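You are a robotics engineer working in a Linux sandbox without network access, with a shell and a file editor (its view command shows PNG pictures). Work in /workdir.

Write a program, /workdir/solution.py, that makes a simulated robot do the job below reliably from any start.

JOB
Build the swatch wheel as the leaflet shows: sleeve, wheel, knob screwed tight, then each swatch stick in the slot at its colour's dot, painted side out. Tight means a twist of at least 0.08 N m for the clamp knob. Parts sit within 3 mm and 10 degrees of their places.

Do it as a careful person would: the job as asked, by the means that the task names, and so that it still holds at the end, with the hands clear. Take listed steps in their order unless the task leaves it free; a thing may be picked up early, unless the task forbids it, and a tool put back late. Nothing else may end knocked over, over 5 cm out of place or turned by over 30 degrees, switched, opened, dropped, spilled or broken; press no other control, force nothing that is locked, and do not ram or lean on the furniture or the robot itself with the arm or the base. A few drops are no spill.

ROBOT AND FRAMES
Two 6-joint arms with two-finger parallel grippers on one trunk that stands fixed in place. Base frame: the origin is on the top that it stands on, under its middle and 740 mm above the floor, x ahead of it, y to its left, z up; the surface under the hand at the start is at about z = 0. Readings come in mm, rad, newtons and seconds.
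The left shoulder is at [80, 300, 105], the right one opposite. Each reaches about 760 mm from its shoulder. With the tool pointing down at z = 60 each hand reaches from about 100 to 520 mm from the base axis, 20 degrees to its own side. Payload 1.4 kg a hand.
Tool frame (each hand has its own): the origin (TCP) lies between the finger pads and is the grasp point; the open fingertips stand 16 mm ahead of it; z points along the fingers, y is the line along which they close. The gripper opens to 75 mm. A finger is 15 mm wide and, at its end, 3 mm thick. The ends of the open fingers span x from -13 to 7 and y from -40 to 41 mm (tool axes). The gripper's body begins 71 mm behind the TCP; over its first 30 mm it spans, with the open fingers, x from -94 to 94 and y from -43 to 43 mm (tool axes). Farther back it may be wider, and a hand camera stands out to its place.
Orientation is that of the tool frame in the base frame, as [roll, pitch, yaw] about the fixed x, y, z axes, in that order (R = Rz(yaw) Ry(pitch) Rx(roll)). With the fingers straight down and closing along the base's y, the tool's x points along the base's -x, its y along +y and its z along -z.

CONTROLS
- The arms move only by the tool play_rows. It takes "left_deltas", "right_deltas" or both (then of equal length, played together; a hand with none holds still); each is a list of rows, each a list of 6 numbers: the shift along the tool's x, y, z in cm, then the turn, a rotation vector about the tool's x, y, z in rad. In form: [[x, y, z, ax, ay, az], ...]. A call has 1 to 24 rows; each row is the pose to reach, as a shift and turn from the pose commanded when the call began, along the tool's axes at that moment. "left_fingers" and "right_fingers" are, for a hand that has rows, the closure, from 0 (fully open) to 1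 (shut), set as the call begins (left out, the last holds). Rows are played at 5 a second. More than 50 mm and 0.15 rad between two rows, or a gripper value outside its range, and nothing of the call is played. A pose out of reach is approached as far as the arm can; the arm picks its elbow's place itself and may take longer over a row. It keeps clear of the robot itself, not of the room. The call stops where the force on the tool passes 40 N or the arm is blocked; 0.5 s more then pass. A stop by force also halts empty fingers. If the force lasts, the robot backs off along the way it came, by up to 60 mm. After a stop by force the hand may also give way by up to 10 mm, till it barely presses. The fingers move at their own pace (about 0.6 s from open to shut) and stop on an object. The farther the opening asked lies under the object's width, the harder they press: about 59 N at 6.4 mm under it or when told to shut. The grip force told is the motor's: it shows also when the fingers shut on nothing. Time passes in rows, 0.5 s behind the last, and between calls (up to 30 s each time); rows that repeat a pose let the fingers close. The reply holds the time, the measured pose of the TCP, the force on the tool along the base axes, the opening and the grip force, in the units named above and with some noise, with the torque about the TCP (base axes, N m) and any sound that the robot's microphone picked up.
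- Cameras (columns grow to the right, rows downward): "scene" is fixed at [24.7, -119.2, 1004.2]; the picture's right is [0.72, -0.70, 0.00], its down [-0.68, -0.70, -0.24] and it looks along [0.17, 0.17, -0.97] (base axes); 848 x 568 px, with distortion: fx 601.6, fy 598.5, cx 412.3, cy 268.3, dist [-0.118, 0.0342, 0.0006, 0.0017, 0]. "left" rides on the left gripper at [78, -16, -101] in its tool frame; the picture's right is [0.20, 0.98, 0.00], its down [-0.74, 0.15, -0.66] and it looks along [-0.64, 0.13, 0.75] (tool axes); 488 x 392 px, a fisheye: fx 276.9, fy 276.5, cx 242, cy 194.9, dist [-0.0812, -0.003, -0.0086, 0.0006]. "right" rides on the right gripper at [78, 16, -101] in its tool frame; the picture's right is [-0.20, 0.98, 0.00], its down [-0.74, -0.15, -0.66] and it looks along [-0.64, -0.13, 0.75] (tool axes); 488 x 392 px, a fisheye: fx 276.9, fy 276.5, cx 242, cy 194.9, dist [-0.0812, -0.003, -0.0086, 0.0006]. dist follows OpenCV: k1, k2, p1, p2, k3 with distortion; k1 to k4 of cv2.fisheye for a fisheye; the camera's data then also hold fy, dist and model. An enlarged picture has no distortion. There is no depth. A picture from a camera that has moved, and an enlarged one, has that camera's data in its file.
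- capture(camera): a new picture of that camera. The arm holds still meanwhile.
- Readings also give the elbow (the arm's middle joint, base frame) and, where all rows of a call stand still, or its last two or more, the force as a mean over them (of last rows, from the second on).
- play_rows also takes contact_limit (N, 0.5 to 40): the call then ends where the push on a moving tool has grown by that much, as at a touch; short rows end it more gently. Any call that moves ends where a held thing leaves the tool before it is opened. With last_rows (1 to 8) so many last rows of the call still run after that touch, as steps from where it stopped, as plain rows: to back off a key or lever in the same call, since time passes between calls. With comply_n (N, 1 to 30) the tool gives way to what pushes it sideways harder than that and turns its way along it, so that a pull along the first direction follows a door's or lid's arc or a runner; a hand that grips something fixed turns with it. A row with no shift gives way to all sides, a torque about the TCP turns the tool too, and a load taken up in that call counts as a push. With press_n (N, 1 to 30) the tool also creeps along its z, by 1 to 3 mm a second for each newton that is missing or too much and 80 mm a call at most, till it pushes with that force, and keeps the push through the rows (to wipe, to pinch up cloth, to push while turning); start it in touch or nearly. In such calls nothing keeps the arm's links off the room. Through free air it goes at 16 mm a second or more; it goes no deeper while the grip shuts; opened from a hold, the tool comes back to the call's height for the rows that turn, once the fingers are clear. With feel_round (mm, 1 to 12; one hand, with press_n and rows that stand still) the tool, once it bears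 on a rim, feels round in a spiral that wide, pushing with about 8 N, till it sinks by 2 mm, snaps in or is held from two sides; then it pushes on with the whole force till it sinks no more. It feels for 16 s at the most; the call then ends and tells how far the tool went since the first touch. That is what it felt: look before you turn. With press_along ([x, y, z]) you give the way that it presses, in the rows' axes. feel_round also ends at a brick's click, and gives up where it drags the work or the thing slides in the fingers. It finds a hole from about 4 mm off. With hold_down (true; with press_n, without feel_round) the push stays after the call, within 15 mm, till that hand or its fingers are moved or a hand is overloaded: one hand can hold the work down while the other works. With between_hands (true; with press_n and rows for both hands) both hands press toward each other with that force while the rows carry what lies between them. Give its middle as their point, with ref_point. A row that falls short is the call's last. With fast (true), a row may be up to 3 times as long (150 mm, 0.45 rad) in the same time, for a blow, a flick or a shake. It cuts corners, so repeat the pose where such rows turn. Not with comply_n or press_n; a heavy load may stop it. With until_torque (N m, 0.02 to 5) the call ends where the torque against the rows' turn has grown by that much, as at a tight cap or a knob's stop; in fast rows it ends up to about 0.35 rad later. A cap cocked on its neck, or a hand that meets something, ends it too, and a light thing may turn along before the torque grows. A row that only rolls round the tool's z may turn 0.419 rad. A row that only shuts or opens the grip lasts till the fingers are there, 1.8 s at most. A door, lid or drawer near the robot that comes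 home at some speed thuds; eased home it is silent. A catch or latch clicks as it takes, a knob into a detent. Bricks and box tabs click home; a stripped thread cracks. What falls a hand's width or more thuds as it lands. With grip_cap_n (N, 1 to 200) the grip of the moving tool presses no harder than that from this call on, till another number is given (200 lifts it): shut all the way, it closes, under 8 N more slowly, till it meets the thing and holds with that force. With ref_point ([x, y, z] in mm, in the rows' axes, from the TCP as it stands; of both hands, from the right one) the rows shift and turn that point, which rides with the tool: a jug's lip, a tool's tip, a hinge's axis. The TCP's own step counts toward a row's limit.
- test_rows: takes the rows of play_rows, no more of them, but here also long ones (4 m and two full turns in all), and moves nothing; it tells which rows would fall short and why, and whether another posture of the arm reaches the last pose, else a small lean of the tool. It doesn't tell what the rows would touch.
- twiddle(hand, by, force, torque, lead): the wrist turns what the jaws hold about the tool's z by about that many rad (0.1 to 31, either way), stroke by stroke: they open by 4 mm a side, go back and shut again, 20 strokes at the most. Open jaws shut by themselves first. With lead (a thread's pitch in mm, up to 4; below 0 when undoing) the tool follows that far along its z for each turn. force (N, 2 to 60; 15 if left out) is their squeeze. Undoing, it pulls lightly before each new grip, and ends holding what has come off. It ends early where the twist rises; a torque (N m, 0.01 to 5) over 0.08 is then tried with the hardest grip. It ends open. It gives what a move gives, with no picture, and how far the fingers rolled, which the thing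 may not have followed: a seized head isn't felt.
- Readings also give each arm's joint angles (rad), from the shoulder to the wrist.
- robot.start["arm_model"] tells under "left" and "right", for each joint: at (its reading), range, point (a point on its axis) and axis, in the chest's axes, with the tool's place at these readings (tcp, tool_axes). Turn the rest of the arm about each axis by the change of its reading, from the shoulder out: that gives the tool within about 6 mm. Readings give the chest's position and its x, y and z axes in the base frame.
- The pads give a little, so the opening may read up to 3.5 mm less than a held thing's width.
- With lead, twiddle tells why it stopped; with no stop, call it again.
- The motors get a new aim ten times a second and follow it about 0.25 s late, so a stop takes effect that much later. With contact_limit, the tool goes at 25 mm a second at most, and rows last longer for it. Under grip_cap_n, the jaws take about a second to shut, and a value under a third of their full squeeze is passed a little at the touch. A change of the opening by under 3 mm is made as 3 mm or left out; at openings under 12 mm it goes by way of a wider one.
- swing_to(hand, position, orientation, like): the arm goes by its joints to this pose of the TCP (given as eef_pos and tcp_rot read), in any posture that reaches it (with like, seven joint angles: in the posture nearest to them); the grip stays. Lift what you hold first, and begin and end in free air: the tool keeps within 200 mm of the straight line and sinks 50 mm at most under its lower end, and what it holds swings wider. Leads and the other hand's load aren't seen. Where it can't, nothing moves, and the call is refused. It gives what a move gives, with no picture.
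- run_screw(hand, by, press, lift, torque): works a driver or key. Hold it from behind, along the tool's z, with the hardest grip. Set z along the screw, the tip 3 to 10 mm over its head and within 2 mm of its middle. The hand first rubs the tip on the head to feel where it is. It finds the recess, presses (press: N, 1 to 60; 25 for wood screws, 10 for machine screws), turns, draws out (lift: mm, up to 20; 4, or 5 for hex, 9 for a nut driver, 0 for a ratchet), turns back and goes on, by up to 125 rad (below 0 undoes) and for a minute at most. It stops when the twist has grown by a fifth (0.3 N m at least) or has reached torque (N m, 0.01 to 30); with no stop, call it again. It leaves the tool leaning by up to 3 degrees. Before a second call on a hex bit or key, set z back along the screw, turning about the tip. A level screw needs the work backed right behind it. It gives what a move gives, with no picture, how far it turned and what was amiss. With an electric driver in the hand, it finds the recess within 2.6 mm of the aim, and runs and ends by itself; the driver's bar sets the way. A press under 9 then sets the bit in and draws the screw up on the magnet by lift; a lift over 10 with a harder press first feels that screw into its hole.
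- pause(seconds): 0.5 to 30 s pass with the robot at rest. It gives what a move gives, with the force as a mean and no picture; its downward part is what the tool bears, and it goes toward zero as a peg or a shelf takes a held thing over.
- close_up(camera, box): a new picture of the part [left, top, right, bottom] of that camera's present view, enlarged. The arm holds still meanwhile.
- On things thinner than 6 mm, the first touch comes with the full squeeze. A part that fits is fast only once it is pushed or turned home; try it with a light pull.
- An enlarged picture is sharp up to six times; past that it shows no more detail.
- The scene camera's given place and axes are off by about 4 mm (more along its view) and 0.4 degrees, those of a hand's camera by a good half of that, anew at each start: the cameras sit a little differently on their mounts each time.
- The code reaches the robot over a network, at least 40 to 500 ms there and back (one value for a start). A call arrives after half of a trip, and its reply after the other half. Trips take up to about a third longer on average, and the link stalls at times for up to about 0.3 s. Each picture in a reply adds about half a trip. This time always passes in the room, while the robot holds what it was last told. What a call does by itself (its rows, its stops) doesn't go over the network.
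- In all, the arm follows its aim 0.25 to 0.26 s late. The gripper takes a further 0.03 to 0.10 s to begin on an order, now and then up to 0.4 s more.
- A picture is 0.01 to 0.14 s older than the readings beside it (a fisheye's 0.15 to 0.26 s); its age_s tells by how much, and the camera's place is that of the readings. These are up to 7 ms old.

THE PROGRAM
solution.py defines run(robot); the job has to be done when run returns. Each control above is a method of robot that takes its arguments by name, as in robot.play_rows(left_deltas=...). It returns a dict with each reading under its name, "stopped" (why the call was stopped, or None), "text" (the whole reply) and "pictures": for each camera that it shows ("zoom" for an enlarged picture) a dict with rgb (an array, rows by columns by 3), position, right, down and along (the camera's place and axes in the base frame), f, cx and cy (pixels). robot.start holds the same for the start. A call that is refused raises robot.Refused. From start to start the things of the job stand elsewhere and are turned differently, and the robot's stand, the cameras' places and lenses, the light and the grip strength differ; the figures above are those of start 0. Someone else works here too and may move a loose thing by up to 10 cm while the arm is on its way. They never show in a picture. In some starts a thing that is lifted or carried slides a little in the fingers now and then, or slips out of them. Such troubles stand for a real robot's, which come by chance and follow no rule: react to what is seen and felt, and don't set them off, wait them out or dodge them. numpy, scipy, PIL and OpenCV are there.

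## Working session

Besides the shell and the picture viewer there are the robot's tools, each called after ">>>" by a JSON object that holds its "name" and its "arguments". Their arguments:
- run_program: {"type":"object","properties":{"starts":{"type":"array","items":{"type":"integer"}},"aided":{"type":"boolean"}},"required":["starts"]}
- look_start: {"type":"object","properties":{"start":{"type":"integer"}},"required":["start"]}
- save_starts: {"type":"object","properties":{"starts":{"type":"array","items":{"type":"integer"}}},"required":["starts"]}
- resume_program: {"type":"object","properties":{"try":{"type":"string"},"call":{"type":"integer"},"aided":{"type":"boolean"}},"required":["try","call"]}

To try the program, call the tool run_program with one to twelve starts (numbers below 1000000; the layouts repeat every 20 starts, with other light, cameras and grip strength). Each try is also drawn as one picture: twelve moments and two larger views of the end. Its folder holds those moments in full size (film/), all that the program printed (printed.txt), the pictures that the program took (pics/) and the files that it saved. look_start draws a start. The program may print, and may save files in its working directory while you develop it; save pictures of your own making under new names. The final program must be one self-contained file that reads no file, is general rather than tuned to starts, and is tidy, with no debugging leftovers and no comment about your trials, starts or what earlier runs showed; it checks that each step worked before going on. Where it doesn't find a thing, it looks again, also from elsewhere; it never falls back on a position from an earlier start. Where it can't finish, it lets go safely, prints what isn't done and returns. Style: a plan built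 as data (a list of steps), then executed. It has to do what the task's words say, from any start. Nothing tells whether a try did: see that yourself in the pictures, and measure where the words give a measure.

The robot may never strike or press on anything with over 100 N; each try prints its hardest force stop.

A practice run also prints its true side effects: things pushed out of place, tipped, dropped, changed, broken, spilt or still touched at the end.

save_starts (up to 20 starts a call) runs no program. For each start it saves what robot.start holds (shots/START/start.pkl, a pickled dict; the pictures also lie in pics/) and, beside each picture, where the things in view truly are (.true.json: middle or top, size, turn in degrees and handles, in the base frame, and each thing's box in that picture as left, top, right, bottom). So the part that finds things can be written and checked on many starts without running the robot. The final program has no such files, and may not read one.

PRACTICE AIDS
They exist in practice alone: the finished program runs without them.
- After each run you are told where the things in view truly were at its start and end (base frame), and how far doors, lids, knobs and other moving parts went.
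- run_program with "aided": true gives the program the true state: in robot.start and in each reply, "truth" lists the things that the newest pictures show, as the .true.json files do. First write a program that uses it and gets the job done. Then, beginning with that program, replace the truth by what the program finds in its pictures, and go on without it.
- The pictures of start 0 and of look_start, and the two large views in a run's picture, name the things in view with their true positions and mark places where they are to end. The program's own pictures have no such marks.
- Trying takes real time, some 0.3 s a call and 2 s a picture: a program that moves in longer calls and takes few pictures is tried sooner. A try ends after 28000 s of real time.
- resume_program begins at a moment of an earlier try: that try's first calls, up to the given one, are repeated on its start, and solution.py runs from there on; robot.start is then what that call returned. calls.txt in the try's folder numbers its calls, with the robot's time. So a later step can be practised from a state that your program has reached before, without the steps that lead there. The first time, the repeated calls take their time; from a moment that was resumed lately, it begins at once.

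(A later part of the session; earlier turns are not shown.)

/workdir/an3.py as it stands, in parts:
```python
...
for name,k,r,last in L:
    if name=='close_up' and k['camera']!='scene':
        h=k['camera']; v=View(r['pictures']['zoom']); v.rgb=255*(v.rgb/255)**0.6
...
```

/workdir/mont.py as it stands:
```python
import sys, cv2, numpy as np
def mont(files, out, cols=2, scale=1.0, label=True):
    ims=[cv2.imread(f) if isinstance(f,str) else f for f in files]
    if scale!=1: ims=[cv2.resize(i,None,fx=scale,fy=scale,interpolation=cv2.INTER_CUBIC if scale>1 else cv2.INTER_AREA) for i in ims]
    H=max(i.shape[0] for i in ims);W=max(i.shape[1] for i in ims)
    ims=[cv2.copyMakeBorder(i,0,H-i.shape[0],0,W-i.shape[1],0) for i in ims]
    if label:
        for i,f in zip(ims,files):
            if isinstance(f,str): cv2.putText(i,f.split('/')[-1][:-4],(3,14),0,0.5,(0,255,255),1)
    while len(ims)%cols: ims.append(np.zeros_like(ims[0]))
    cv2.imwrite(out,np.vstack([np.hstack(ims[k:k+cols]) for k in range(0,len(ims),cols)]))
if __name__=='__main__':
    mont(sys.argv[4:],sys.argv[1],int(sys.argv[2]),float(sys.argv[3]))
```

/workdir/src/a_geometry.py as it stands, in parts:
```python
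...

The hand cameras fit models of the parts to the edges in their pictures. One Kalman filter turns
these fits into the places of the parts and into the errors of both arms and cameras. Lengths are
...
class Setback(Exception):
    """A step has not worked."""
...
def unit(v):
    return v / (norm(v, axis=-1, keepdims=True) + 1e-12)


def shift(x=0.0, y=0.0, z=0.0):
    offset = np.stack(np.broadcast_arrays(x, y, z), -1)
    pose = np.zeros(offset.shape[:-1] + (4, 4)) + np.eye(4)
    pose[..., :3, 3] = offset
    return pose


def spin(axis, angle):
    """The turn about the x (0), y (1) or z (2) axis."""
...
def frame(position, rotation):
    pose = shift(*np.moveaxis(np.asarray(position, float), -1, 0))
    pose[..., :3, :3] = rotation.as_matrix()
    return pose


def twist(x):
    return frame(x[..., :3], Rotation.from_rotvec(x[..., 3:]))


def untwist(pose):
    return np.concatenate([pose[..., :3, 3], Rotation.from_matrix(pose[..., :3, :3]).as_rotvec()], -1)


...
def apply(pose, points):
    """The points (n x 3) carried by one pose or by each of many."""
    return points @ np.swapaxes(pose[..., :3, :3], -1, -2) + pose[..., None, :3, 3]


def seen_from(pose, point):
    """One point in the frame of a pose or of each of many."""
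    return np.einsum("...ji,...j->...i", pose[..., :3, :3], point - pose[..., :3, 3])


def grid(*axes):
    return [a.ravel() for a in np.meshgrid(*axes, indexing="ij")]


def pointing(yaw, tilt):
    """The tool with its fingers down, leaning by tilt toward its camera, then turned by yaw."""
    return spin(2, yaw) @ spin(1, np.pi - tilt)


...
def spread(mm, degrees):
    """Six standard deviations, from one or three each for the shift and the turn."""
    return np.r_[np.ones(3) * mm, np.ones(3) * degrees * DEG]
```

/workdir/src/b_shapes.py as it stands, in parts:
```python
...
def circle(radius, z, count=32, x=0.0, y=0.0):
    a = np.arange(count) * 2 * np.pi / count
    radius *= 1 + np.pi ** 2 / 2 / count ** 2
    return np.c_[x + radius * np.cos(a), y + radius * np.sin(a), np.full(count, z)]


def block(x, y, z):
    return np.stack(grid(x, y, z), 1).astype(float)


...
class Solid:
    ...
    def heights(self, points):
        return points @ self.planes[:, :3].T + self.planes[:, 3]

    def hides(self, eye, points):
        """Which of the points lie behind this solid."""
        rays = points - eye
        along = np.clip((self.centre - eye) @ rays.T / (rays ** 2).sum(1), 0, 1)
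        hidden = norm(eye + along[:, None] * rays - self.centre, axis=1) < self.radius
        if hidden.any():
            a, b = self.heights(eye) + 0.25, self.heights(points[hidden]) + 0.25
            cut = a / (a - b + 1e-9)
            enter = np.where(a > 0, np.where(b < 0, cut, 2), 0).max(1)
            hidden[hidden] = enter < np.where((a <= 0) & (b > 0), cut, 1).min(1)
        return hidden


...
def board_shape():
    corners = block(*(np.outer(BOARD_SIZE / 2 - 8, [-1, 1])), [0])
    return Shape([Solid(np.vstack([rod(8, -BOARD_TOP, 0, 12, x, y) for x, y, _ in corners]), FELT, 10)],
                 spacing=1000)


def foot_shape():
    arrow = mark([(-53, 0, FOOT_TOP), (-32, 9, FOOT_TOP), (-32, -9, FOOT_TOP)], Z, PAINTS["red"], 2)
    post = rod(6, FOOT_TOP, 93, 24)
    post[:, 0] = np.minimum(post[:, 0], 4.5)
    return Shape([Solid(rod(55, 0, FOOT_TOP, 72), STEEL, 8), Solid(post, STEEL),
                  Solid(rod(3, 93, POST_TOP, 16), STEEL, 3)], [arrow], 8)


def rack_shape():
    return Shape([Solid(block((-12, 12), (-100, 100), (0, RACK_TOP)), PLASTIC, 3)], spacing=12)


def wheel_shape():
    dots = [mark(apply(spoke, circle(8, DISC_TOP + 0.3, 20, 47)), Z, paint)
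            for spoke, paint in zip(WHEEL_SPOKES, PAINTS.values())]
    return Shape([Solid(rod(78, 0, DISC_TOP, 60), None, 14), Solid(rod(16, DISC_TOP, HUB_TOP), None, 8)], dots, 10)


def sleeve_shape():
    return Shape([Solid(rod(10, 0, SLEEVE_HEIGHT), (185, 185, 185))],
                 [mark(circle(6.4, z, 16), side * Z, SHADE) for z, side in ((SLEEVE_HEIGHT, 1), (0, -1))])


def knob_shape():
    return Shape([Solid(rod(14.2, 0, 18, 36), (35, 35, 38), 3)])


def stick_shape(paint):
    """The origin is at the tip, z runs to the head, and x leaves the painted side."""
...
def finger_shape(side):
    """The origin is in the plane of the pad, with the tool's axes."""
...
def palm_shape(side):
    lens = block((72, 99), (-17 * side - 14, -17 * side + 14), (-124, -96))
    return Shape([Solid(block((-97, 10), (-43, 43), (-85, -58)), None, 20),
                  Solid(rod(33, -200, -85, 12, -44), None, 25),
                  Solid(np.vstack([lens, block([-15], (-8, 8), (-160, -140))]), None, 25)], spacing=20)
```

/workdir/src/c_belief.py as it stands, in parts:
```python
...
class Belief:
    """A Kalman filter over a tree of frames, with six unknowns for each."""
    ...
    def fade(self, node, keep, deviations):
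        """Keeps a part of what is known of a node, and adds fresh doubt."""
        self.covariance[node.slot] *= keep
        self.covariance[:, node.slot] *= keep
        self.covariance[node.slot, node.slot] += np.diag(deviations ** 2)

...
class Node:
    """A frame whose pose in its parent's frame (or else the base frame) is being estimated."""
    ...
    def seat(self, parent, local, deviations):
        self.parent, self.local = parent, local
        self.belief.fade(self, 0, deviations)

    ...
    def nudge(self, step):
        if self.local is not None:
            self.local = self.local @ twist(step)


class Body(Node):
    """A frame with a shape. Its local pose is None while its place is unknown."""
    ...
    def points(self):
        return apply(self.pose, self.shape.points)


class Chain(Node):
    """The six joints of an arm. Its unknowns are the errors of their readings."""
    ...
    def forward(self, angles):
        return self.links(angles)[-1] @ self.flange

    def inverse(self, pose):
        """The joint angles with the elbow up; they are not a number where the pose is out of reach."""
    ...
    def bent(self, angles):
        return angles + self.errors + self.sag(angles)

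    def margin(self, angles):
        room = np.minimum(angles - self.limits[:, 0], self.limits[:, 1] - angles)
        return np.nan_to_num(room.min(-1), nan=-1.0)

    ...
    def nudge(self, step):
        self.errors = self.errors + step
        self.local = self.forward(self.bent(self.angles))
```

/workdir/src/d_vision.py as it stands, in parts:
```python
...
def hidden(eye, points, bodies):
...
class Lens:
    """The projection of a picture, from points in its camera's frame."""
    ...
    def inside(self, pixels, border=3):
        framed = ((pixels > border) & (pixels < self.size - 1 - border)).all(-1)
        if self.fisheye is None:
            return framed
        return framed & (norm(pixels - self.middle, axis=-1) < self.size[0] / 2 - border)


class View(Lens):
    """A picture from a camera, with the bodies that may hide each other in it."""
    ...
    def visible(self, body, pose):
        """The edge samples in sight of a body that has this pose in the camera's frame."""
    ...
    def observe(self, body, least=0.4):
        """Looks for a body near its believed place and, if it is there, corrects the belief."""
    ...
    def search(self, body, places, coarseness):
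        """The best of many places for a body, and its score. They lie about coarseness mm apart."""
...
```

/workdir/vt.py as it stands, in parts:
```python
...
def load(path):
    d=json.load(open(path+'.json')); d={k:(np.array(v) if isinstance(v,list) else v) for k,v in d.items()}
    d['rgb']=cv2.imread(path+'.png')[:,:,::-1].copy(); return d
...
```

```bash
cd /workdir; cat > src/e_arm.py <<'EOF'

# --------------------------------------------------------------------------------------------- arm

class Arm:
    """One arm. Poses given to it are true ones; it makes up for its errors and its friction."""

    SLACK = spread(0.4, 0.08)
    FRICTION = np.array([5, 8, 9.5, 7, 6.5, 5.5]) * 1e-3
    FULL_WIDTH = 75.0

    def __init__(self, robot, belief, side):
        self.robot, self.belief, self.side = robot, belief, side
        start, picture = robot.start, robot.start["pictures"][side]
        self.chain = Chain(belief, start["arm_model"][side], np.array(start["chest position"]))
        self.tool = Node(belief, self.chain, np.eye(4), self.SLACK)
        self.mount = inv(self.tool_reading(start)) @ self.camera_reading(picture)
        self.camera = Node(belief, self.tool, self.mount, spread(2, 0.25))
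        self.lens, self.cast = Lens(picture), np.ones(3)
        self.fingers = [Body(belief, "finger", finger_shape(s), self.tool) for s in (-1, 1)]
        self.palm = Body(belief, "palm", palm_shape(-np.sign(self.mount[1, 3])), self.tool, np.eye(4))
        self.sent, self.bias, self.held, self.opening = None, np.zeros(6), None, self.FULL_WIDTH
        self.take_readings(start)

    def tool_reading(self, reply):
        return frame(reply[f"{self.side}_eef_pos"], Rotation.from_euler("xyz", reply[f"{self.side}_tcp_rot"]))

    @staticmethod
    def camera_reading(picture):
        return frame(picture["position"], Rotation.from_matrix(np.c_[picture["right"], picture["down"], picture["along"]]))

    @property
    def angles(self):
        return self.chain.angles

    @property
    def bodies(self):
        return [*self.fingers, self.palm] + ([self.held] if self.held else [])

    def follow(self, reading):
        """Takes in a reading of the tool's pose. What was learnt of the local error fades with the way."""
        angles = self.chain.inverse(inv(self.chain.root) @ reading)
        keep = np.exp(-norm(angles - self.angles) / 0.4 - 0.02)
        self.tool.local = twist(keep * untwist(self.tool.local))
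        self.belief.fade(self.tool, keep, self.SLACK * np.sqrt(1 - keep ** 2))
        self.chain.angles = angles
        self.chain.nudge(0)

    def take_readings(self, reply):
        self.follow(self.tool_reading(reply))
        self.width = reply[f"{self.side}_width"]
        for side, finger in zip((-1, 1), self.fingers):
            finger.seat(self.tool, shift(0, side * self.width / 2), spread((0.1, 0.3, 0.1), 0.02))

    def call(self, control, **arguments):
        try:
            reply = getattr(self.robot, control)(**arguments)
        except self.robot.Refused as refusal:
            raise Setback(f"{control} was refused: {refusal}") from refusal
        if "clock" in reply:
            self.take_readings(reply)
        return reply

    def aim(self, tools):
        """The joint readings at which the tool truly has these poses."""
        angles = self.chain.inverse(inv(self.chain.parent.pose) @ tools @ inv(self.tool.local)) - self.chain.errors
        return angles - self.chain.sag(angles)

    def tools(self, angles):
        """The true poses of the tool at these joint readings."""
        return self.chain.parent.pose @ self.chain.forward(self.chain.bent(angles)) @ self.tool.local

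    def within_limits(self, angles):
        return np.clip(angles, *self.chain.limits.T)

    def play(self, path, opening=None, **options):
        """Plays rows through these joint angles. Gives the reason if the arm was stopped."""
        if opening is not None:
            self.opening = opening
        for first in range(0, len(path), 24):
            angles = self.within_limits(path[first:first + 24])
            origin = self.chain.forward(self.angles if self.sent is None else self.sent)
            rows = untwist(inv(origin) @ self.chain.forward(angles)) / (10, 10, 10, 1, 1, 1)
            reply = self.call("play_rows", **options, **{
                f"{self.side}_deltas": rows.tolist(), f"{self.side}_fingers": 1 - self.opening / self.FULL_WIDTH})
            if reply["stopped"]:
                self.sent = None
                return reply["stopped"]
            if self.sent is not None:
                self.sent = angles[-1]
        return None

    def regain_command(self):
        """After a stop the commanded pose is not known; in free air a swing on the spot sets it anew."""
        if self.sent is None:
            angles = np.clip(self.angles, self.chain.limits[:, 0] + 0.01, self.chain.limits[:, 1] - 0.01)
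            pose = self.chain.root @ self.chain.forward(angles)
            self.call("swing_to", hand=self.side, position=pose[:3, 3].tolist(),
                      orientation=Rotation.from_matrix(pose[:3, :3]).as_euler("xyz").tolist())
            self.sent = angles

    def set_fingers(self, opening, rows=4):
        self.play(np.tile(self.angles if self.sent is None else self.sent, (rows, 1)), opening)

    def glide(self, goal, step=4.0, free=True):
        """Moves straight to a pose, step mm a row. In free air it learns how far the joints trail."""
        before, start = self.angles, self.tool.pose
        way = untwist(inv(start) @ goal)
        count = int(max(2, np.ceil(norm(way[:3]) / step), np.ceil(norm(way[3:]) / 0.04)))
        path = self.aim(start @ twist(way * np.linspace(0, 1, count + 1)[1:, None]))
        if not np.isfinite(path).all():
            raise Setback("a pose is out of reach")
        path = self.within_limits(path)
        pull = self.FRICTION * np.clip((path[-1] - before) / 0.002, -1, 1)
        stopped = self.play(path + self.bias + pull)
        if free and not stopped and self.sent is not None:
            self.bias += np.clip(0.5 * (path[-1] - self.angles), -0.01, 0.01)
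        return stopped

    def settle(self, goal, point, tolerance, tries=4):
        """Glides to a pose until a point of the tool's frame is within tolerance of its place, sideways."""
        for _ in range(tries):
            stopped = self.glide(goal)
            if stopped:
                raise Setback(f"the {self.side} arm was stopped: {stopped}")
            miss = (goal - self.tool.pose)[:3] @ np.r_[point, 1]
            if norm(miss / (1, 1, 2.5)) < tolerance:
                return

EOF
cat > src/f_bench.py <<'EOF'

# ------------------------------------------------------------------------------------------- bench

def direction(azimuth, elevation):
    return (spin(2, azimuth * DEG) @ spin(1, -elevation * DEG))[:3, 0]


def patch(x, y, half):
    """Points that span a square on the board."""
    return block(x + half * np.array([-1, 0, 1]), y + half * np.array([-1, 0, 1]), [BOARD_TOP])


class Bench:
    """The arms and the things before them: looking at them and moving clear of them."""

    MAST = np.vstack([circle(50, z, 12, 10) for z in range(0, 500, 30)])
    ROOM = 40.0

    def __init__(self, robot):
        self.belief = belief = Belief()
        self.arms = {side: Arm(robot, belief, side) for side in ("left", "right")}
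        self.board, self.foot = Body(belief, "board", board_shape()), Body(belief, "foot", foot_shape())
        self.racks = [Body(belief, "rack", rack_shape()) for _ in range(2)]
        shapes = {"sleeve": sleeve_shape(), "wheel": wheel_shape(), "knob": knob_shape(),
                  **{colour: stick_shape(paint) for colour, paint in PAINTS.items()}}
        self.parts = {name: Body(belief, name, shape) for name, shape in shapes.items()}
        self.wheel = self.parts["wheel"]
        self.things = [self.board, self.foot, *self.racks, *self.parts.values()]
        self.stand = np.vstack([self.MAST] + [circle(55, z, 12, *arm.chain.root[:2, 3])
                                              for arm in self.arms.values() for z in range(20, 180, 30)])

    def other(self, arm):
        return next(other for other in self.arms.values() if other is not arm)

    @property
    def bodies(self):
        return [b for b in self.things if b.known] + [b for arm in self.arms.values() for b in arm.bodies[:3]]

    # ------------------------------------------------------------------------------------- moving

    def obstacles(self, arm, without=(), other_hand=True):
        bodies = [b for b in self.things[1:] if b.known and b is not arm.held and b not in without]
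        if other_hand:
            bodies += self.other(arm).bodies[:3]
        return np.vstack([self.stand] + [b.points for b in bodies])

    def clearance(self, arm, tools, points, width=None, loaded=True):
        """The room round a hand at each pose: to the points, the board, and the leaflet behind it."""
        width = arm.width if width is None else width
        pieces = [(shift(0, s * width / 2), f.shape) for s, f in zip((-1, 1), arm.fingers)]
        pieces += [(b.local, b.shape) for b in arm.bodies[2:3 + loaded]]
        far = self.board.pose[0, 3] + BOARD_SIZE[0] / 2 if self.board.known else np.inf
        floor = BOARD_TOP if self.board.known else BOARD_TOP + POST_TOP
        room = np.full(len(tools), self.ROOM)
        for local, shape in pieces:
            poses = tools @ local
            for solid in shape.solids:
                x, _, z = np.moveaxis(apply(poses, solid.corners), -1, 0)
                room = np.minimum(room, np.minimum(z - floor, far + 0.45 * z - x).min(1))
                centres = apply(poses, solid.centre[None])[:, 0]
                squares = (centres ** 2).sum(1)[:, None] - 2 * centres @ points.T + (points ** 2).sum(1)
                i, k = np.nonzero(squares < (solid.radius + room.clip(0))[:, None] ** 2)
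                np.minimum.at(room, i, solid.heights(seen_from(poses[i], points[k])).max(1, initial=-99))
        return room

    def route(self, arm, goal, width):
        """Joint angles, row by row, that lead to a goal on the arch with the most room, or None."""
        t = np.linspace(0, 1, 33)
        progress = np.clip((t - 0.1) / 0.8, 0, 1)
        direct = arm.angles + (progress ** 2 * (3 - 2 * progress))[:, None] * (goal - arm.angles)
        rise, draw = (a[:, None] for a in grid((0, 30, 60, 100, 150), (0, 50, 110, -40)))
        arch = np.clip(np.minimum(t, 1 - t) / 0.25, 0, 1)
        back = draw * np.sin(np.pi * progress)
        paths = arm.within_limits(arm.aim(shift(-back * np.cos(direct[:, 0]), -back * np.sin(direct[:, 0]), rise * arch)
                                          @ arm.tools(direct)))
        paths = paths[np.isfinite(paths).all((1, 2))]
        tools = arm.tools(paths)
        room = self.clearance(arm, tools.reshape(-1, 4, 4), self.obstacles(arm), width).reshape(len(paths), -1)
        ways = untwist((inv(tools[:, :-1]) @ tools[:, 1:]).reshape(-1, 4, 4)).reshape(len(paths), -1, 6)
        rows = np.maximum(norm(ways[..., :3], axis=-1) / 38, norm(ways[..., 3:], axis=-1) / 0.12)
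        least = np.minimum(room[:, 1:], room[:, :-1])
        rows /= np.clip(least / 30, 0.25, 1)
        cost = (rows * (1 + 6 * np.clip(1 - least / 30, 0, 2) ** 2)).sum(1)
        cost[room.min(1) < np.minimum(6, room[:, [0, -1]].min(1) - 0.7)] = np.inf
        best = np.argmin(cost)
        if not np.isfinite(cost[best]):
            return None
        clock = np.r_[0, np.cumsum(rows[best] + 1e-6)]
        times = np.linspace(0, clock[-1], int(clock[-1]) + 3)[1:]
        return np.stack([np.interp(times, clock, joint) for joint in paths[best].T], 1)

    def travel(self, arm, tool, opening=None):
        arm.regain_command()
        goal = arm.aim(tool)
        if arm.chain.margin(goal) < -6 * DEG:
            raise Setback("a pose is out of reach")
        path = self.route(arm, arm.within_limits(goal), max(arm.width, opening or 0))
        if path is None:
            raise Setback(f"no free way for the {arm.side} arm")
        stopped = arm.play(path + arm.bias, opening)
        if stopped:
            raise Setback(f"the {arm.side} arm was stopped: {stopped}")

    def park(self, arm):
        rest = arm.chain.root @ shift(215, 0, 130) @ pointing(0, 25 * DEG)
        if norm((rest - arm.tool.pose)[:3, 3]) > 20:
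            self.travel(arm, rest)

    # ------------------------------------------------------------------------------------ looking

    def viewpoint(self, arm, points, dislike, distances=(190, 240, 300), avoid=()):
        """The tool pose that shows these points best. dislike rates the directions to the eye."""
        yaw, tilt, distance, aside = grid(np.arange(0, 360, 15) * DEG, np.arange(10, 70, 8) * DEG,
                                          distances, np.array([-25, 0, 25]) * DEG)
        centre = points.mean(0)
        spot = arm.mount @ spin(0, 21 * DEG) @ spin(1, aside) @ shift(0, 0, distance)
        tools = shift(*centre) @ pointing(yaw, tilt) @ shift(*-spot[:, :3, 3].T)
        angles = arm.aim(tools)
        cameras = tools @ arm.mount
        framed = arm.lens.inside(arm.lens.pixels(apply(inv(cameras), points)), 12).mean(1)
        cost = (dislike(unit(cameras[:, :3, 3] - centre)) + distance / 600 + 3 * (1 - framed)
                + 0.1 * np.abs(aside) + 0.03 * norm(angles - arm.angles, axis=1))
        order = np.nonzero(arm.chain.margin(angles) > 5 * DEG)[0]
        obstacles = np.vstack([self.obstacles(arm), *avoid])
        order = order[self.clearance(arm, tools[order], obstacles, arm.FULL_WIDTH) > 30]
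        others = [b for b in self.bodies if b not in arm.bodies and b is not self.board]
        best, lowest = None, np.inf
        for k in order[np.argsort(cost[order])][:80]:
            if cost[k] >= lowest:
                break
            blind = hidden(cameras[k, :3, 3], points, others)
            blind |= hidden(arm.camera.pose[:3, 3], apply(arm.tool.pose @ inv(tools[k]), points), arm.bodies)
            if cost[k] + 2 * blind.mean() < lowest:
                best, lowest = tools[k], cost[k] + 2 * blind.mean()
        if best is None:
            raise Setback(f"no place to look from for the {arm.side} hand")
        return best

    def face(self, arm, points, toward, distances=(190, 240, 300)):
        """Brings a hand's camera to where it sees the points from about this direction."""
        self.travel(arm, self.viewpoint(arm, points, lambda eyes: 3 * (1 - eyes @ toward), distances), arm.FULL_WIDTH)

    def look(self, arm, points=None):
        """Takes a picture, enlarged round the points if any, and sets the belief by the landmarks in it."""
        if points is None:
            picture = arm.call("capture", camera=arm.side)["pictures"][arm.side]
        else:
            pixels = arm.lens.pixels(apply(inv(arm.camera.pose), points))
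            low = np.clip(pixels.min(0) - 15, 0, arm.lens.size - 80)
            high = np.clip(pixels.max(0) + 15, low + 60, arm.lens.size - 1)
            picture = arm.call("close_up", camera=arm.side, box=[int(v) for v in (*low, *high)])["pictures"]["zoom"]
        arm.follow(arm.camera_reading(picture) @ inv(arm.mount))
        view = View(picture, arm.camera, self.bodies, arm.cast)
        for landmark in (self.wheel, self.foot, *self.racks, self.board):
            if landmark.known and all(landmark is not a.held for a in self.arms.values()):
                view.observe(landmark)
        return view

    def spot(self, view, body, stances, coarseness):
        """Looks for a body all over a picture, in each of its stances on the board."""
        x, y = grid(np.arange(150, 520, coarseness), np.arange(-380, 420, coarseness))
        spots = np.c_[x, y, np.full(len(x), BOARD_TOP)]
        if self.board.known:
            spots = spots[(np.abs(seen_from(self.board.pose, spots)[:, :2]) < BOARD_SIZE / 2).all(1)]
        for other in self.things[1:]:
            if other.known and other is not body and body is not self.board:
                low = apply(inv(other.pose), spots + 5 * Z)
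                spots = spots[np.min([s.heights(low).max(1) for s in other.shape.solids], 0) > 4]
        place, score = view.search(body, (shift(*spots.T)[:, None] @ stances).reshape(-1, 4, 4), coarseness)
        if score < 0.12:
            return False
        turn = np.abs(place[2, :3]) > 0.7
        body.seat(None, place, np.r_[np.where(turn, 0.15, coarseness),
                                     np.where(turn, coarseness / body.shape.radius, 0.1 / body.shape.radius)])
        view.bodies = self.bodies
        if not view.observe(body, 0.55):
            body.local = None
        return body.known

EOF
cat > dev.py <<'EOF'


# ======================================================================================= dev only
import os as _os, pickle as _pickle, time as _time
np.set_printoptions(precision=2, suppress=True, linewidth=220)
_LOG = open('log.txt', 'w')
_S = dict(n=0, t0=_time.time(), clock=0, truth=None, pic=0, views=[], bench=None, snaps={})
def log(*a): print(f"[{_S['n']:3d} {_S['clock']:5.0f}s {_time.time()-_S['t0']:4.0f}r]", *a, file=_LOG, flush=True)
def _brief(T): return np.r_[T[:3, 3], np.degrees(Rotation.from_matrix(T[:3, :3]).as_euler('xyz'))].round(1).tolist()
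def _snapshot(b):
    nodes = b.belief.nodes
    ix = lambda n: None if n is None else nodes.index(n)
    return dict(cov=b.belief.covariance.astype(np.float64), nodes=[(ix(n.parent), n.local) for n in nodes],
                arms={s: dict(angles=a.chain.angles, errors=a.chain.errors, cast=a.cast, width=a.width, held=ix(a.held),
                              sent=a.sent, bias=a.bias.copy(), opening=a.opening) for s, a in b.arms.items()})
def _restore(b, s):
    nodes = b.belief.nodes; b.belief.covariance = s['cov'].copy()
    for n, (p, l) in zip(nodes, s['nodes']): n.parent, n.local = (None if p is None else nodes[p]), l
    for k, d in s['arms'].items():
        a = b.arms[k]; a.chain.angles, a.chain.errors, a.cast, a.width = d['angles'], d['errors'], d['cast'], d['width']
        a.held = None if d['held'] is None else nodes[d['held']]; a.sent, a.bias, a.opening = d['sent'], d['bias'], d['opening']
def _flush():
    for v in _S['views']:
        if getattr(v, 'im', None) is not None: cv2.imwrite(f'v{v.no:03d}.jpg', v.im, [1, 80])
    _S['views'] = []
def _wrap(cls, name):
    def deco(f):
        old = getattr(cls, name); setattr(cls, name, lambda *a, **k: f(old, *a, **k))
    return deco
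@_wrap(Bench, '__init__')
def _(old, self, robot):
    old(self, robot); _S['bench'] = self
@_wrap(Arm, 'call')
def _(old, self, control, **k):
    _S['n'] += 1
    try: r = old(self, control, **k)
    except Setback as e:
        log('REFUSED', e); raise
    _S['clock'] = r.get('clock', _S['clock'])
    if r.get('truth'): _S['truth'] = r['truth']
    if control in ('capture', 'close_up'):
        _S['snaps'][_S['n']] = (self.side, _snapshot(_S['bench']), {a: (cv2.imencode('.png', b)[1] if a == 'rgb' else b) for a, b in list(r['pictures'].values())[0].items()})
        _pickle.dump(_S['snaps'].pop(_S['n']), open(f"s{_S['n']:03d}.pkl", 'wb'))
        log(self.side, control, k.get('box', ''))
    else:
        t = r['text']; extra = [l for l in t.split('\n') if any(w in l.lower() for w in ('sound', 'short', 'stop', 'left the', 'slid', 'slip'))]
        log(self.side[0], control[:5], len(k.get(self.side + '_deltas', [])), _brief(self.tool.pose), 'w', self.width, 'F', r[self.side + '_contact_force'], r['stopped'] or '', *extra)
        if control not in ('play_rows', 'swing_to'): log(t[:500].replace('\n', ' | '))
    return r
@_wrap(View, '__init__')
def _(old, self, *a):
    old(self, *a); _flush(); self.no = _S['n']; _S['views'].append(self)
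    self.im = cv2.resize(self.rgb.clip(0, 255).astype(np.uint8)[:, :, ::-1], None, fx=2, fy=2, interpolation=cv2.INTER_CUBIC)
@_wrap(View, 'fit')
def _(old, self, body, guess, prior):
    r = old(self, body, guess, prior); self.last = (guess, prior, *r); return r
@_wrap(View, 'observe')
def _(old, self, body, *a, **k):
    ok = old(self, body, *a, **k); guess, prior, step, post, share = self.last
    T = guess @ twist(step); E = self.visible(body, T)
    if len(E) >= 12 or body.name not in ('rack', 'board', 'foot', 'wheel'):
        log('     ', 'ok  ' if ok else 'FAIL', body.name, 'n', len(E), f'share {share:.2f} chi {step @ inv(prior) @ step:.1f}', 'step', step / spread(1, 1), 'sd', (np.sqrt(np.diag(post)) / spread(1, 1)))
    for u in self.pixels(apply(T, E[:, 0])):
        cv2.circle(self.im, tuple(np.round(((u + .5) * 2 - .5) * 8).astype(int)), 8, (0, 255, 255) if ok else (255, 0, 255), -1, cv2.LINE_AA, 3)
    return ok
@_wrap(View, 'search')
def _(old, self, body, places, c):
    t = _time.time(); p, s = old(self, body, places, c)
    log('      search', body.name, len(places), f'score {s:.2f}', None if p is None else _brief(p), f'{_time.time()-t:.1f}s'); return p, s
@_wrap(Arm, 'glide')
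def _(old, self, goal, *a, **k):
    r = old(self, goal, *a, **k); T = self.tool.pose; p = self.held.local[:, 3] if self.held else np.r_[0, 0, 0, 1]
    log('      miss', ((T - goal) @ p)[:3], np.degrees(untwist(T @ inv(goal))[3:]), 'bias', (self.bias * 1e3).round()); return r
if 'run' in globals():
    _run = run
    def run(robot):
        _pickle.dump({k: v for k, v in robot.start.items()}, open('start.pkl', 'wb'))
        try: _run(robot)
        except Exception:
            import traceback; log(traceback.format_exc()); raise
        finally:
            _flush(); b = _S['bench']
            for s, a in b.arms.items(): log(s, 'errors', np.degrees(a.chain.errors), 'mount', untwist(inv(a.mount) @ a.camera.local) / spread(1, 1), 'base', untwist(inv(a.chain.root) @ a.chain.parent.local) / spread(1, 1))
            for t in b.things: log(t.name, _brief(t.pose) if t.known else None)
            _pickle.dump(_snapshot(b), open('end.pkl', 'wb'))
EOF
cat > t3.py <<'EOF'
import pickle,time,sys,os
for f in 'a_geometry b_shapes c_belief d_vision e_arm f_bench'.split(): exec(open(f'src/{f}.py').read())
dev=open('dev.py').read()
st=pickle.load(open('shots/5/start.pkl','rb'))
L=pickle.load(open('runs/004_start5/log.pkl','rb'))
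os.makedirs('tmp',exist_ok=True); os.chdir('tmp'); exec(dev)
class R:
    start=st; Refused=KeyError
    def capture(s,camera): return s.r
    def close_up(s,**k): return s.r
rob=R(); b=Bench(rob)
pics=[(k['camera'],name,r,last) for name,k,r,last in L if name in('capture','close_up')]
def see(i):
    h,name,r,last=pics[i]; a=b.arms[h]; a.take_readings(last); rob.r=r
    return b.look(a,None if name=='capture' else np.zeros((1,3)))
up=lambda step,span=360: spin(2,np.arange(0,span,step)*DEG)
v=see(8); print(b.spot(v,b.wheel,up(6),5), b.spot(v,b.foot,up(10),4), b.spot(v,b.board,up(1.5,180),8))
v=see(4); print(b.spot(v,b.racks[0],up(3,180),4))
for i in (0,1,2,5,6,7,9): see(i)
v=see(10); print(b.spot(v,b.parts['sleeve'],up(360),3),b.spot(v,b.parts['knob'],up(360),3))
for i in (11,12,13):
    v=see(i)
    for n in ('sleeve','knob'):
        if b.parts[n].known: v.observe(b.parts[n])
_flush()
for t in b.things: 
    if t.known: print(t.name,_brief(t.pose))
EOF
python3 t3.py; cut -c1-200 tmp/log.txt; python3 -c "
import json
for t in json.load(open('/workdir/shots/5/pics/000_scene.true.json')):
    if 'stick' not in t['name']: print(t['name'],t['centre'],t['yaw'])" 
```

```text
False False False
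False
False False
[  1     0s    1r] left capture 
[  1     0s   13r]       search wheel 710400 score 0.44 [360.0, 200.0, 8.0, 0.0, 0.0, 72.0] 11.6s
[  1     0s   15r]       search foot 669600 score 0.45 [306.0, 8.0, 8.0, 0.0, 0.0, 0.0] 2.3s
[  1     0s   23r]       search board 564000 score 0.30 [342.0, 12.0, 8.0, 0.0, 0.0, 4.5] 8.5s
[  2     0s   23r] left capture 
[  2     0s   33r]       search rack 1116000 score 0.40 [518.0, -176.0, 8.0, 0.0, 0.0, 48.0] 9.8s
[  3     0s   33r] left capture 
[  4     0s   33r] left close_up [31, 0, 91, 60]
[  5     0s   33r] left capture 
[  6     0s   34r] left close_up [28, 0, 88, 60]
[  7     0s   34r] left capture 
[  8     0s   34r] left close_up [54, 223, 114, 283]
[  9     0s   34r] left close_up [40, 0, 100, 60]
[ 10     0s   34r] right capture 
[ 10     0s   34r]       search sleeve 33108 score 0.51 [375.0, -170.0, 8.0, 0.0, 0.0, 0.0] 0.4s
[ 10     0s   34r]       FAIL sleeve n 0 share 0.00 chi 0.0 step [0. 0. 0. 0. 0. 0.] sd [13.23 10.67  7.88  1.72  2.3   6.81]
[ 10     0s   34r]       search knob 33108 score 0.50 [315.0, -218.0, 8.0, 0.0, 0.0, 0.0] 0.4s
[ 10     0s   34r]       FAIL knob n 0 share 0.00 chi 0.0 step [0. 0. 0. 0. 0. 0.] sd [13.31 10.5   6.54  1.74  2.32 10.47]
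[ 11     0s   34r] right close_up [305, 0, 365, 60]
[ 12     0s   35r] right capture 
[ 13     0s   35r] right close_up [361, 0, 421, 60]Traceback (most recent call last):
  File "<string>", line 4, in <module>
    if 'stick' not in t['name']: print(t['name'],t['centre'],t['yaw'])
                      ~^^^^^^^^
TypeError: string indices must be integers, not 'str'
```

```bash
cd /workdir; python3 - <<'EOF'
s=open('src/b_shapes.py').read()
s=s.replace("""            hidden[hidden] = enter < np.where((a <= 0) & (b > 0), cut, 1).min(1)""","""            hidden[hidden] = (0 < enter) & (enter < np.where((a <= 0) & (b > 0), cut, 1).min(1))""")
open('src/b_shapes.py','w').write(s)
s=open('t3.py').read()
s=s.replace("up(6),5)","up(10),7)").replace("up(10),4)","up(15),6)").replace("up(1.5,180),8)","up(3,180),12)").replace("up(3,180),4)","up(4,180),6)")
open('t3.py','w').write(s)
EOF
python3 t3.py; cut -c18-200 tmp/log.txt; cat > tr.py <<'EOF'
import json,sys
d=json.load(open(f'/workdir/shots/{int(sys.argv[1])%20}/pics/000_scene.true.json'))
d=d if isinstance(d,list) else d['things']
for t in d:
    if 'stick' not in t['name']: print(t['name'],t['centre'],t['yaw'])
EOF
python3 tr.py 5
```

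```text
True True True
False
True True
board [326.3, 33.2, 7.8, -0.0, 0.0, 0.6]
foot [293.2, 30.2, 8.0, 0.1, 0.0, 2.9]
sleeve [386.7, -168.7, 8.0, -0.0, 0.1, -2.7]
wheel [352.2, 211.7, 8.2, -0.1, -0.1, 70.6]
knob [327.8, -215.1, 8.0, -0.0, -0.0, 0.1]
] left capture 
]       search wheel 219420 score 0.44 [360.0, 201.0, 8.0, 0.0, 0.0, 70.0] 6.8s
]       ok   wheel n 240 share 0.96 chi 3.8 step [-3.72  0.24 -0.13 -1.62  1.62  2.45] sd [0.15 0.39 0.61 0.4  0.4  0.17]
]       search foot 185352 score 0.42 [294.0, 22.0, 8.0, 0.0, 0.0, 0.0] 1.3s
]       ok   foot n 170 share 0.82 chi 5.0 step [ 3.27 -2.36 -2.69  0.88  0.02  1.32] sd [0.24 0.56 0.59 0.21 0.16 0.71]
]       search board 124620 score 0.31 [330.0, 28.0, 8.0, 0.0, 0.0, 0.0] 3.8s
]       ok   board n 81 share 1.00 chi 8.1 step [-2.51 -5.01  1.21 -0.58 -0.1   0.9 ] sd [0.6  0.74 0.49 0.14 0.17 0.13]
] left capture 
]       ok   wheel n 190 share 0.87 chi 2.7 step [ 0.22 -0.22  3.45 -0.25  0.27 -0.02] sd [0.3  0.9  0.49 0.19 0.18 0.19]
]       ok   foot n 152 share 0.71 chi 13.1 step [ 1.7   0.68  0.3  -0.24  0.02  1.75] sd [0.58 0.51 0.4  0.13 0.15 0.55]
]       ok   board n 96 share 0.96 chi 17.6 step [-1.01  1.61  0.16  0.15  0.24 -0.43] sd [0.45 0.4  0.36 0.07 0.13 0.11]
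]       search rack 163395 score 0.42 [444.0, 94.0, 8.0, 0.0, 0.0, 60.0] 3.7s
]       FAIL rack n 81 share 0.04 chi 2.9 step [ 1.4   8.57 -0.02  0.    0.    3.89] sd [1.33 2.07 0.41 0.15 0.11 2.43]
] left capture 
]       ok   wheel n 237 share 0.97 chi 6.5 step [-1.64  0.82 -1.36  0.24  0.03 -0.29] sd [0.24 0.37 0.45 0.16 0.17 0.13]
]       ok   foot n 169 share 0.77 chi 13.6 step [ 0.32  0.77 -2.02  0.34  0.11  0.03] sd [0.27 0.3  0.39 0.12 0.12 0.34]
]       ok   board n 110 share 0.98 chi 5.8 step [-0.01 -0.05  0.53 -0.24  0.04 -0.09] sd [0.26 0.41 0.35 0.08 0.12 0.09]
] left close_up [16, 0, 76, 60]
]       ok   foot n 122 share 0.54 chi 13.9 step [ 0.72  0.14  0.   -0.11  0.01  0.1 ] sd [0.15 0.2  0.22 0.07 0.06 0.31]
]       ok   board n 16 share 1.00 chi 4.7 step [-0.    0.19  0.37 -0.09 -0.14 -0.  ] sd [0.28 0.4  0.25 0.08 0.08 0.09]
] left capture 
]       ok   wheel n 234 share 0.97 chi 7.0 step [-0.5   0.39 -0.22 -0.    0.02 -0.03] sd [0.16 0.23 0.26 0.11 0.1  0.1 ]
]       ok   foot n 169 share 0.71 chi 1.5 step [-0.06 -0.13 -0.19  0.03  0.01  0.08] sd [0.17 0.19 0.23 0.08 0.07 0.26]
]       ok   board n 119 share 0.98 chi 3.4 step [-0.08 -0.01  0.07 -0.12  0.02 -0.11] sd [0.21 0.37 0.25 0.06 0.08 0.07]
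] left close_up [9, 0, 69, 60]
]       ok   wheel n 92 share 0.87 chi 6.1 step [ 1.    0.15  1.05 -0.17 -0.14  0.13] sd [0.23 0.51 0.3  0.11 0.12 0.1 ]
]       ok   board n 28 share 0.86 chi 0.7 step [ 0.44  0.05 -0.05 -0.01  0.    0.02] sd [0.38 0.3  0.46 0.1  0.1  0.07]
] left capture 
]       ok   wheel n 240 share 0.96 chi 2.8 step [-0.64  2.7  -0.64  0.16  0.12  0.04] sd [0.18 0.33 0.39 0.16 0.17 0.11]
]       ok   board n 77 share 1.00 chi 7.7 step [ 0.34  0.63 -0.13 -0.16  0.05 -0.09] sd [0.3  0.22 0.53 0.11 0.15 0.07]
] left close_up [61, 233, 121, 293]
] left close_up [26, 0, 86, 60]
]       ok   wheel n 240 share 0.97 chi 4.5 step [ 0.72 -0.12  0.87 -0.07 -0.03 -0.01] sd [0.06 0.13 0.23 0.11 0.11 0.06]
]       ok   board n 26 share 1.00 chi 1.0 step [-0.05 -0.07 -0.01 -0.06  0.05  0.  ] sd [0.32 0.21 0.38 0.08 0.11 0.07]
] right capture 
]       FAIL foot n 28 share 0.00 chi 0.0 step [0. 0. 0. 0. 0. 0.] sd [16.04 10.2   9.4   1.65  2.33  2.46]
]       ok   board n 60 share 0.98 chi 0.6 step [-10.74  -5.16  -3.89  -0.81   1.58   0.54] sd [6.07 3.52 3.98 0.39 0.56 0.52]
]       search sleeve 14648 score 0.53 [387.0, -167.0, 8.0, 0.0, 0.0, 0.0] 0.4s
]       ok   sleeve n 72 share 0.73 chi 3.8 step [-8.09  1.63  4.62 -0.45  0.69  1.57] sd [2.65 0.74 2.02 0.25 0.41 6.21]
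]       search knob 14572 score 0.51 [327.0, -215.0, 8.0, 0.0, 0.0, 0.0] 0.7s
]       ok   knob n 48 share 1.00 chi 1.4 step [ 1.12 -0.49 -2.16 -0.02 -0.04 -0.55] sd [1.1  0.95 1.74 0.4  0.49 8.42]
] right close_up [303, 0, 363, 60]
]       ok   sleeve n 72 share 0.63 chi 6.5 step [-4.23  1.61  3.55  0.05  0.05 -5.52] sd [0.75 0.26 0.63 0.1  0.23 4.24]
]       FAIL knob n 0 share 0.00 chi 0.0 step [0. 0. 0. 0. 0. 0.] sd [0.48 0.43 0.65 0.37 0.41 8.4 ]
] right capture 
]       ok   board n 57 share 0.59 chi 2.6 step [-0.81  0.06 -0.98  0.03  0.17 -0.04] sd [1.99 0.89 1.01 0.16 0.27 0.24]
]       FAIL sleeve n 37 share 0.26 chi 0.2 step [-0.27  0.27  0.17 -0.   -0.04  0.18] sd [0.85 0.38 0.62 0.14 0.24 4.19]
]       FAIL knob n 48 share 0.13 chi 1.8 step [ 0.46 -0.94 -0.3  -0.02  0.03 -1.91] sd [0.63 0.32 0.7  0.37 0.42 8.22]
] right close_up [361, 0, 421, 60]
]       FAIL sleeve n 0 share 0.00 chi 0.0 step [0. 0. 0. 0. 0. 0.] sd [1.1  0.66 0.82 0.15 0.25 4.24]
]       FAIL knob n 48 share 0.06 chi 0.2 step [-0.34  0.22  0.07 -0.01 -0.01 -0.51] sd [0.44 0.13 0.61 0.35 0.42 7.7 ]
spacer sleeve [387.0, -165.0, 33.0] -94.0
slotted wheel [357.0, 208.0, 25.0] -20.0
clamp knob [322.0, -215.0, 17.0] -174.0
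swatch wheel leaflet [600.0, 96.0, 133.0] -92.0
```

```bash
cd /workdir; python3 mont.py view/a.png 3 0.66 tmp/v002.jpg tmp/v004.jpg tmp/v007.jpg tmp/v011.jpg tmp/v012.jpg tmp/v013.jpg
```

```text
(no output)
```

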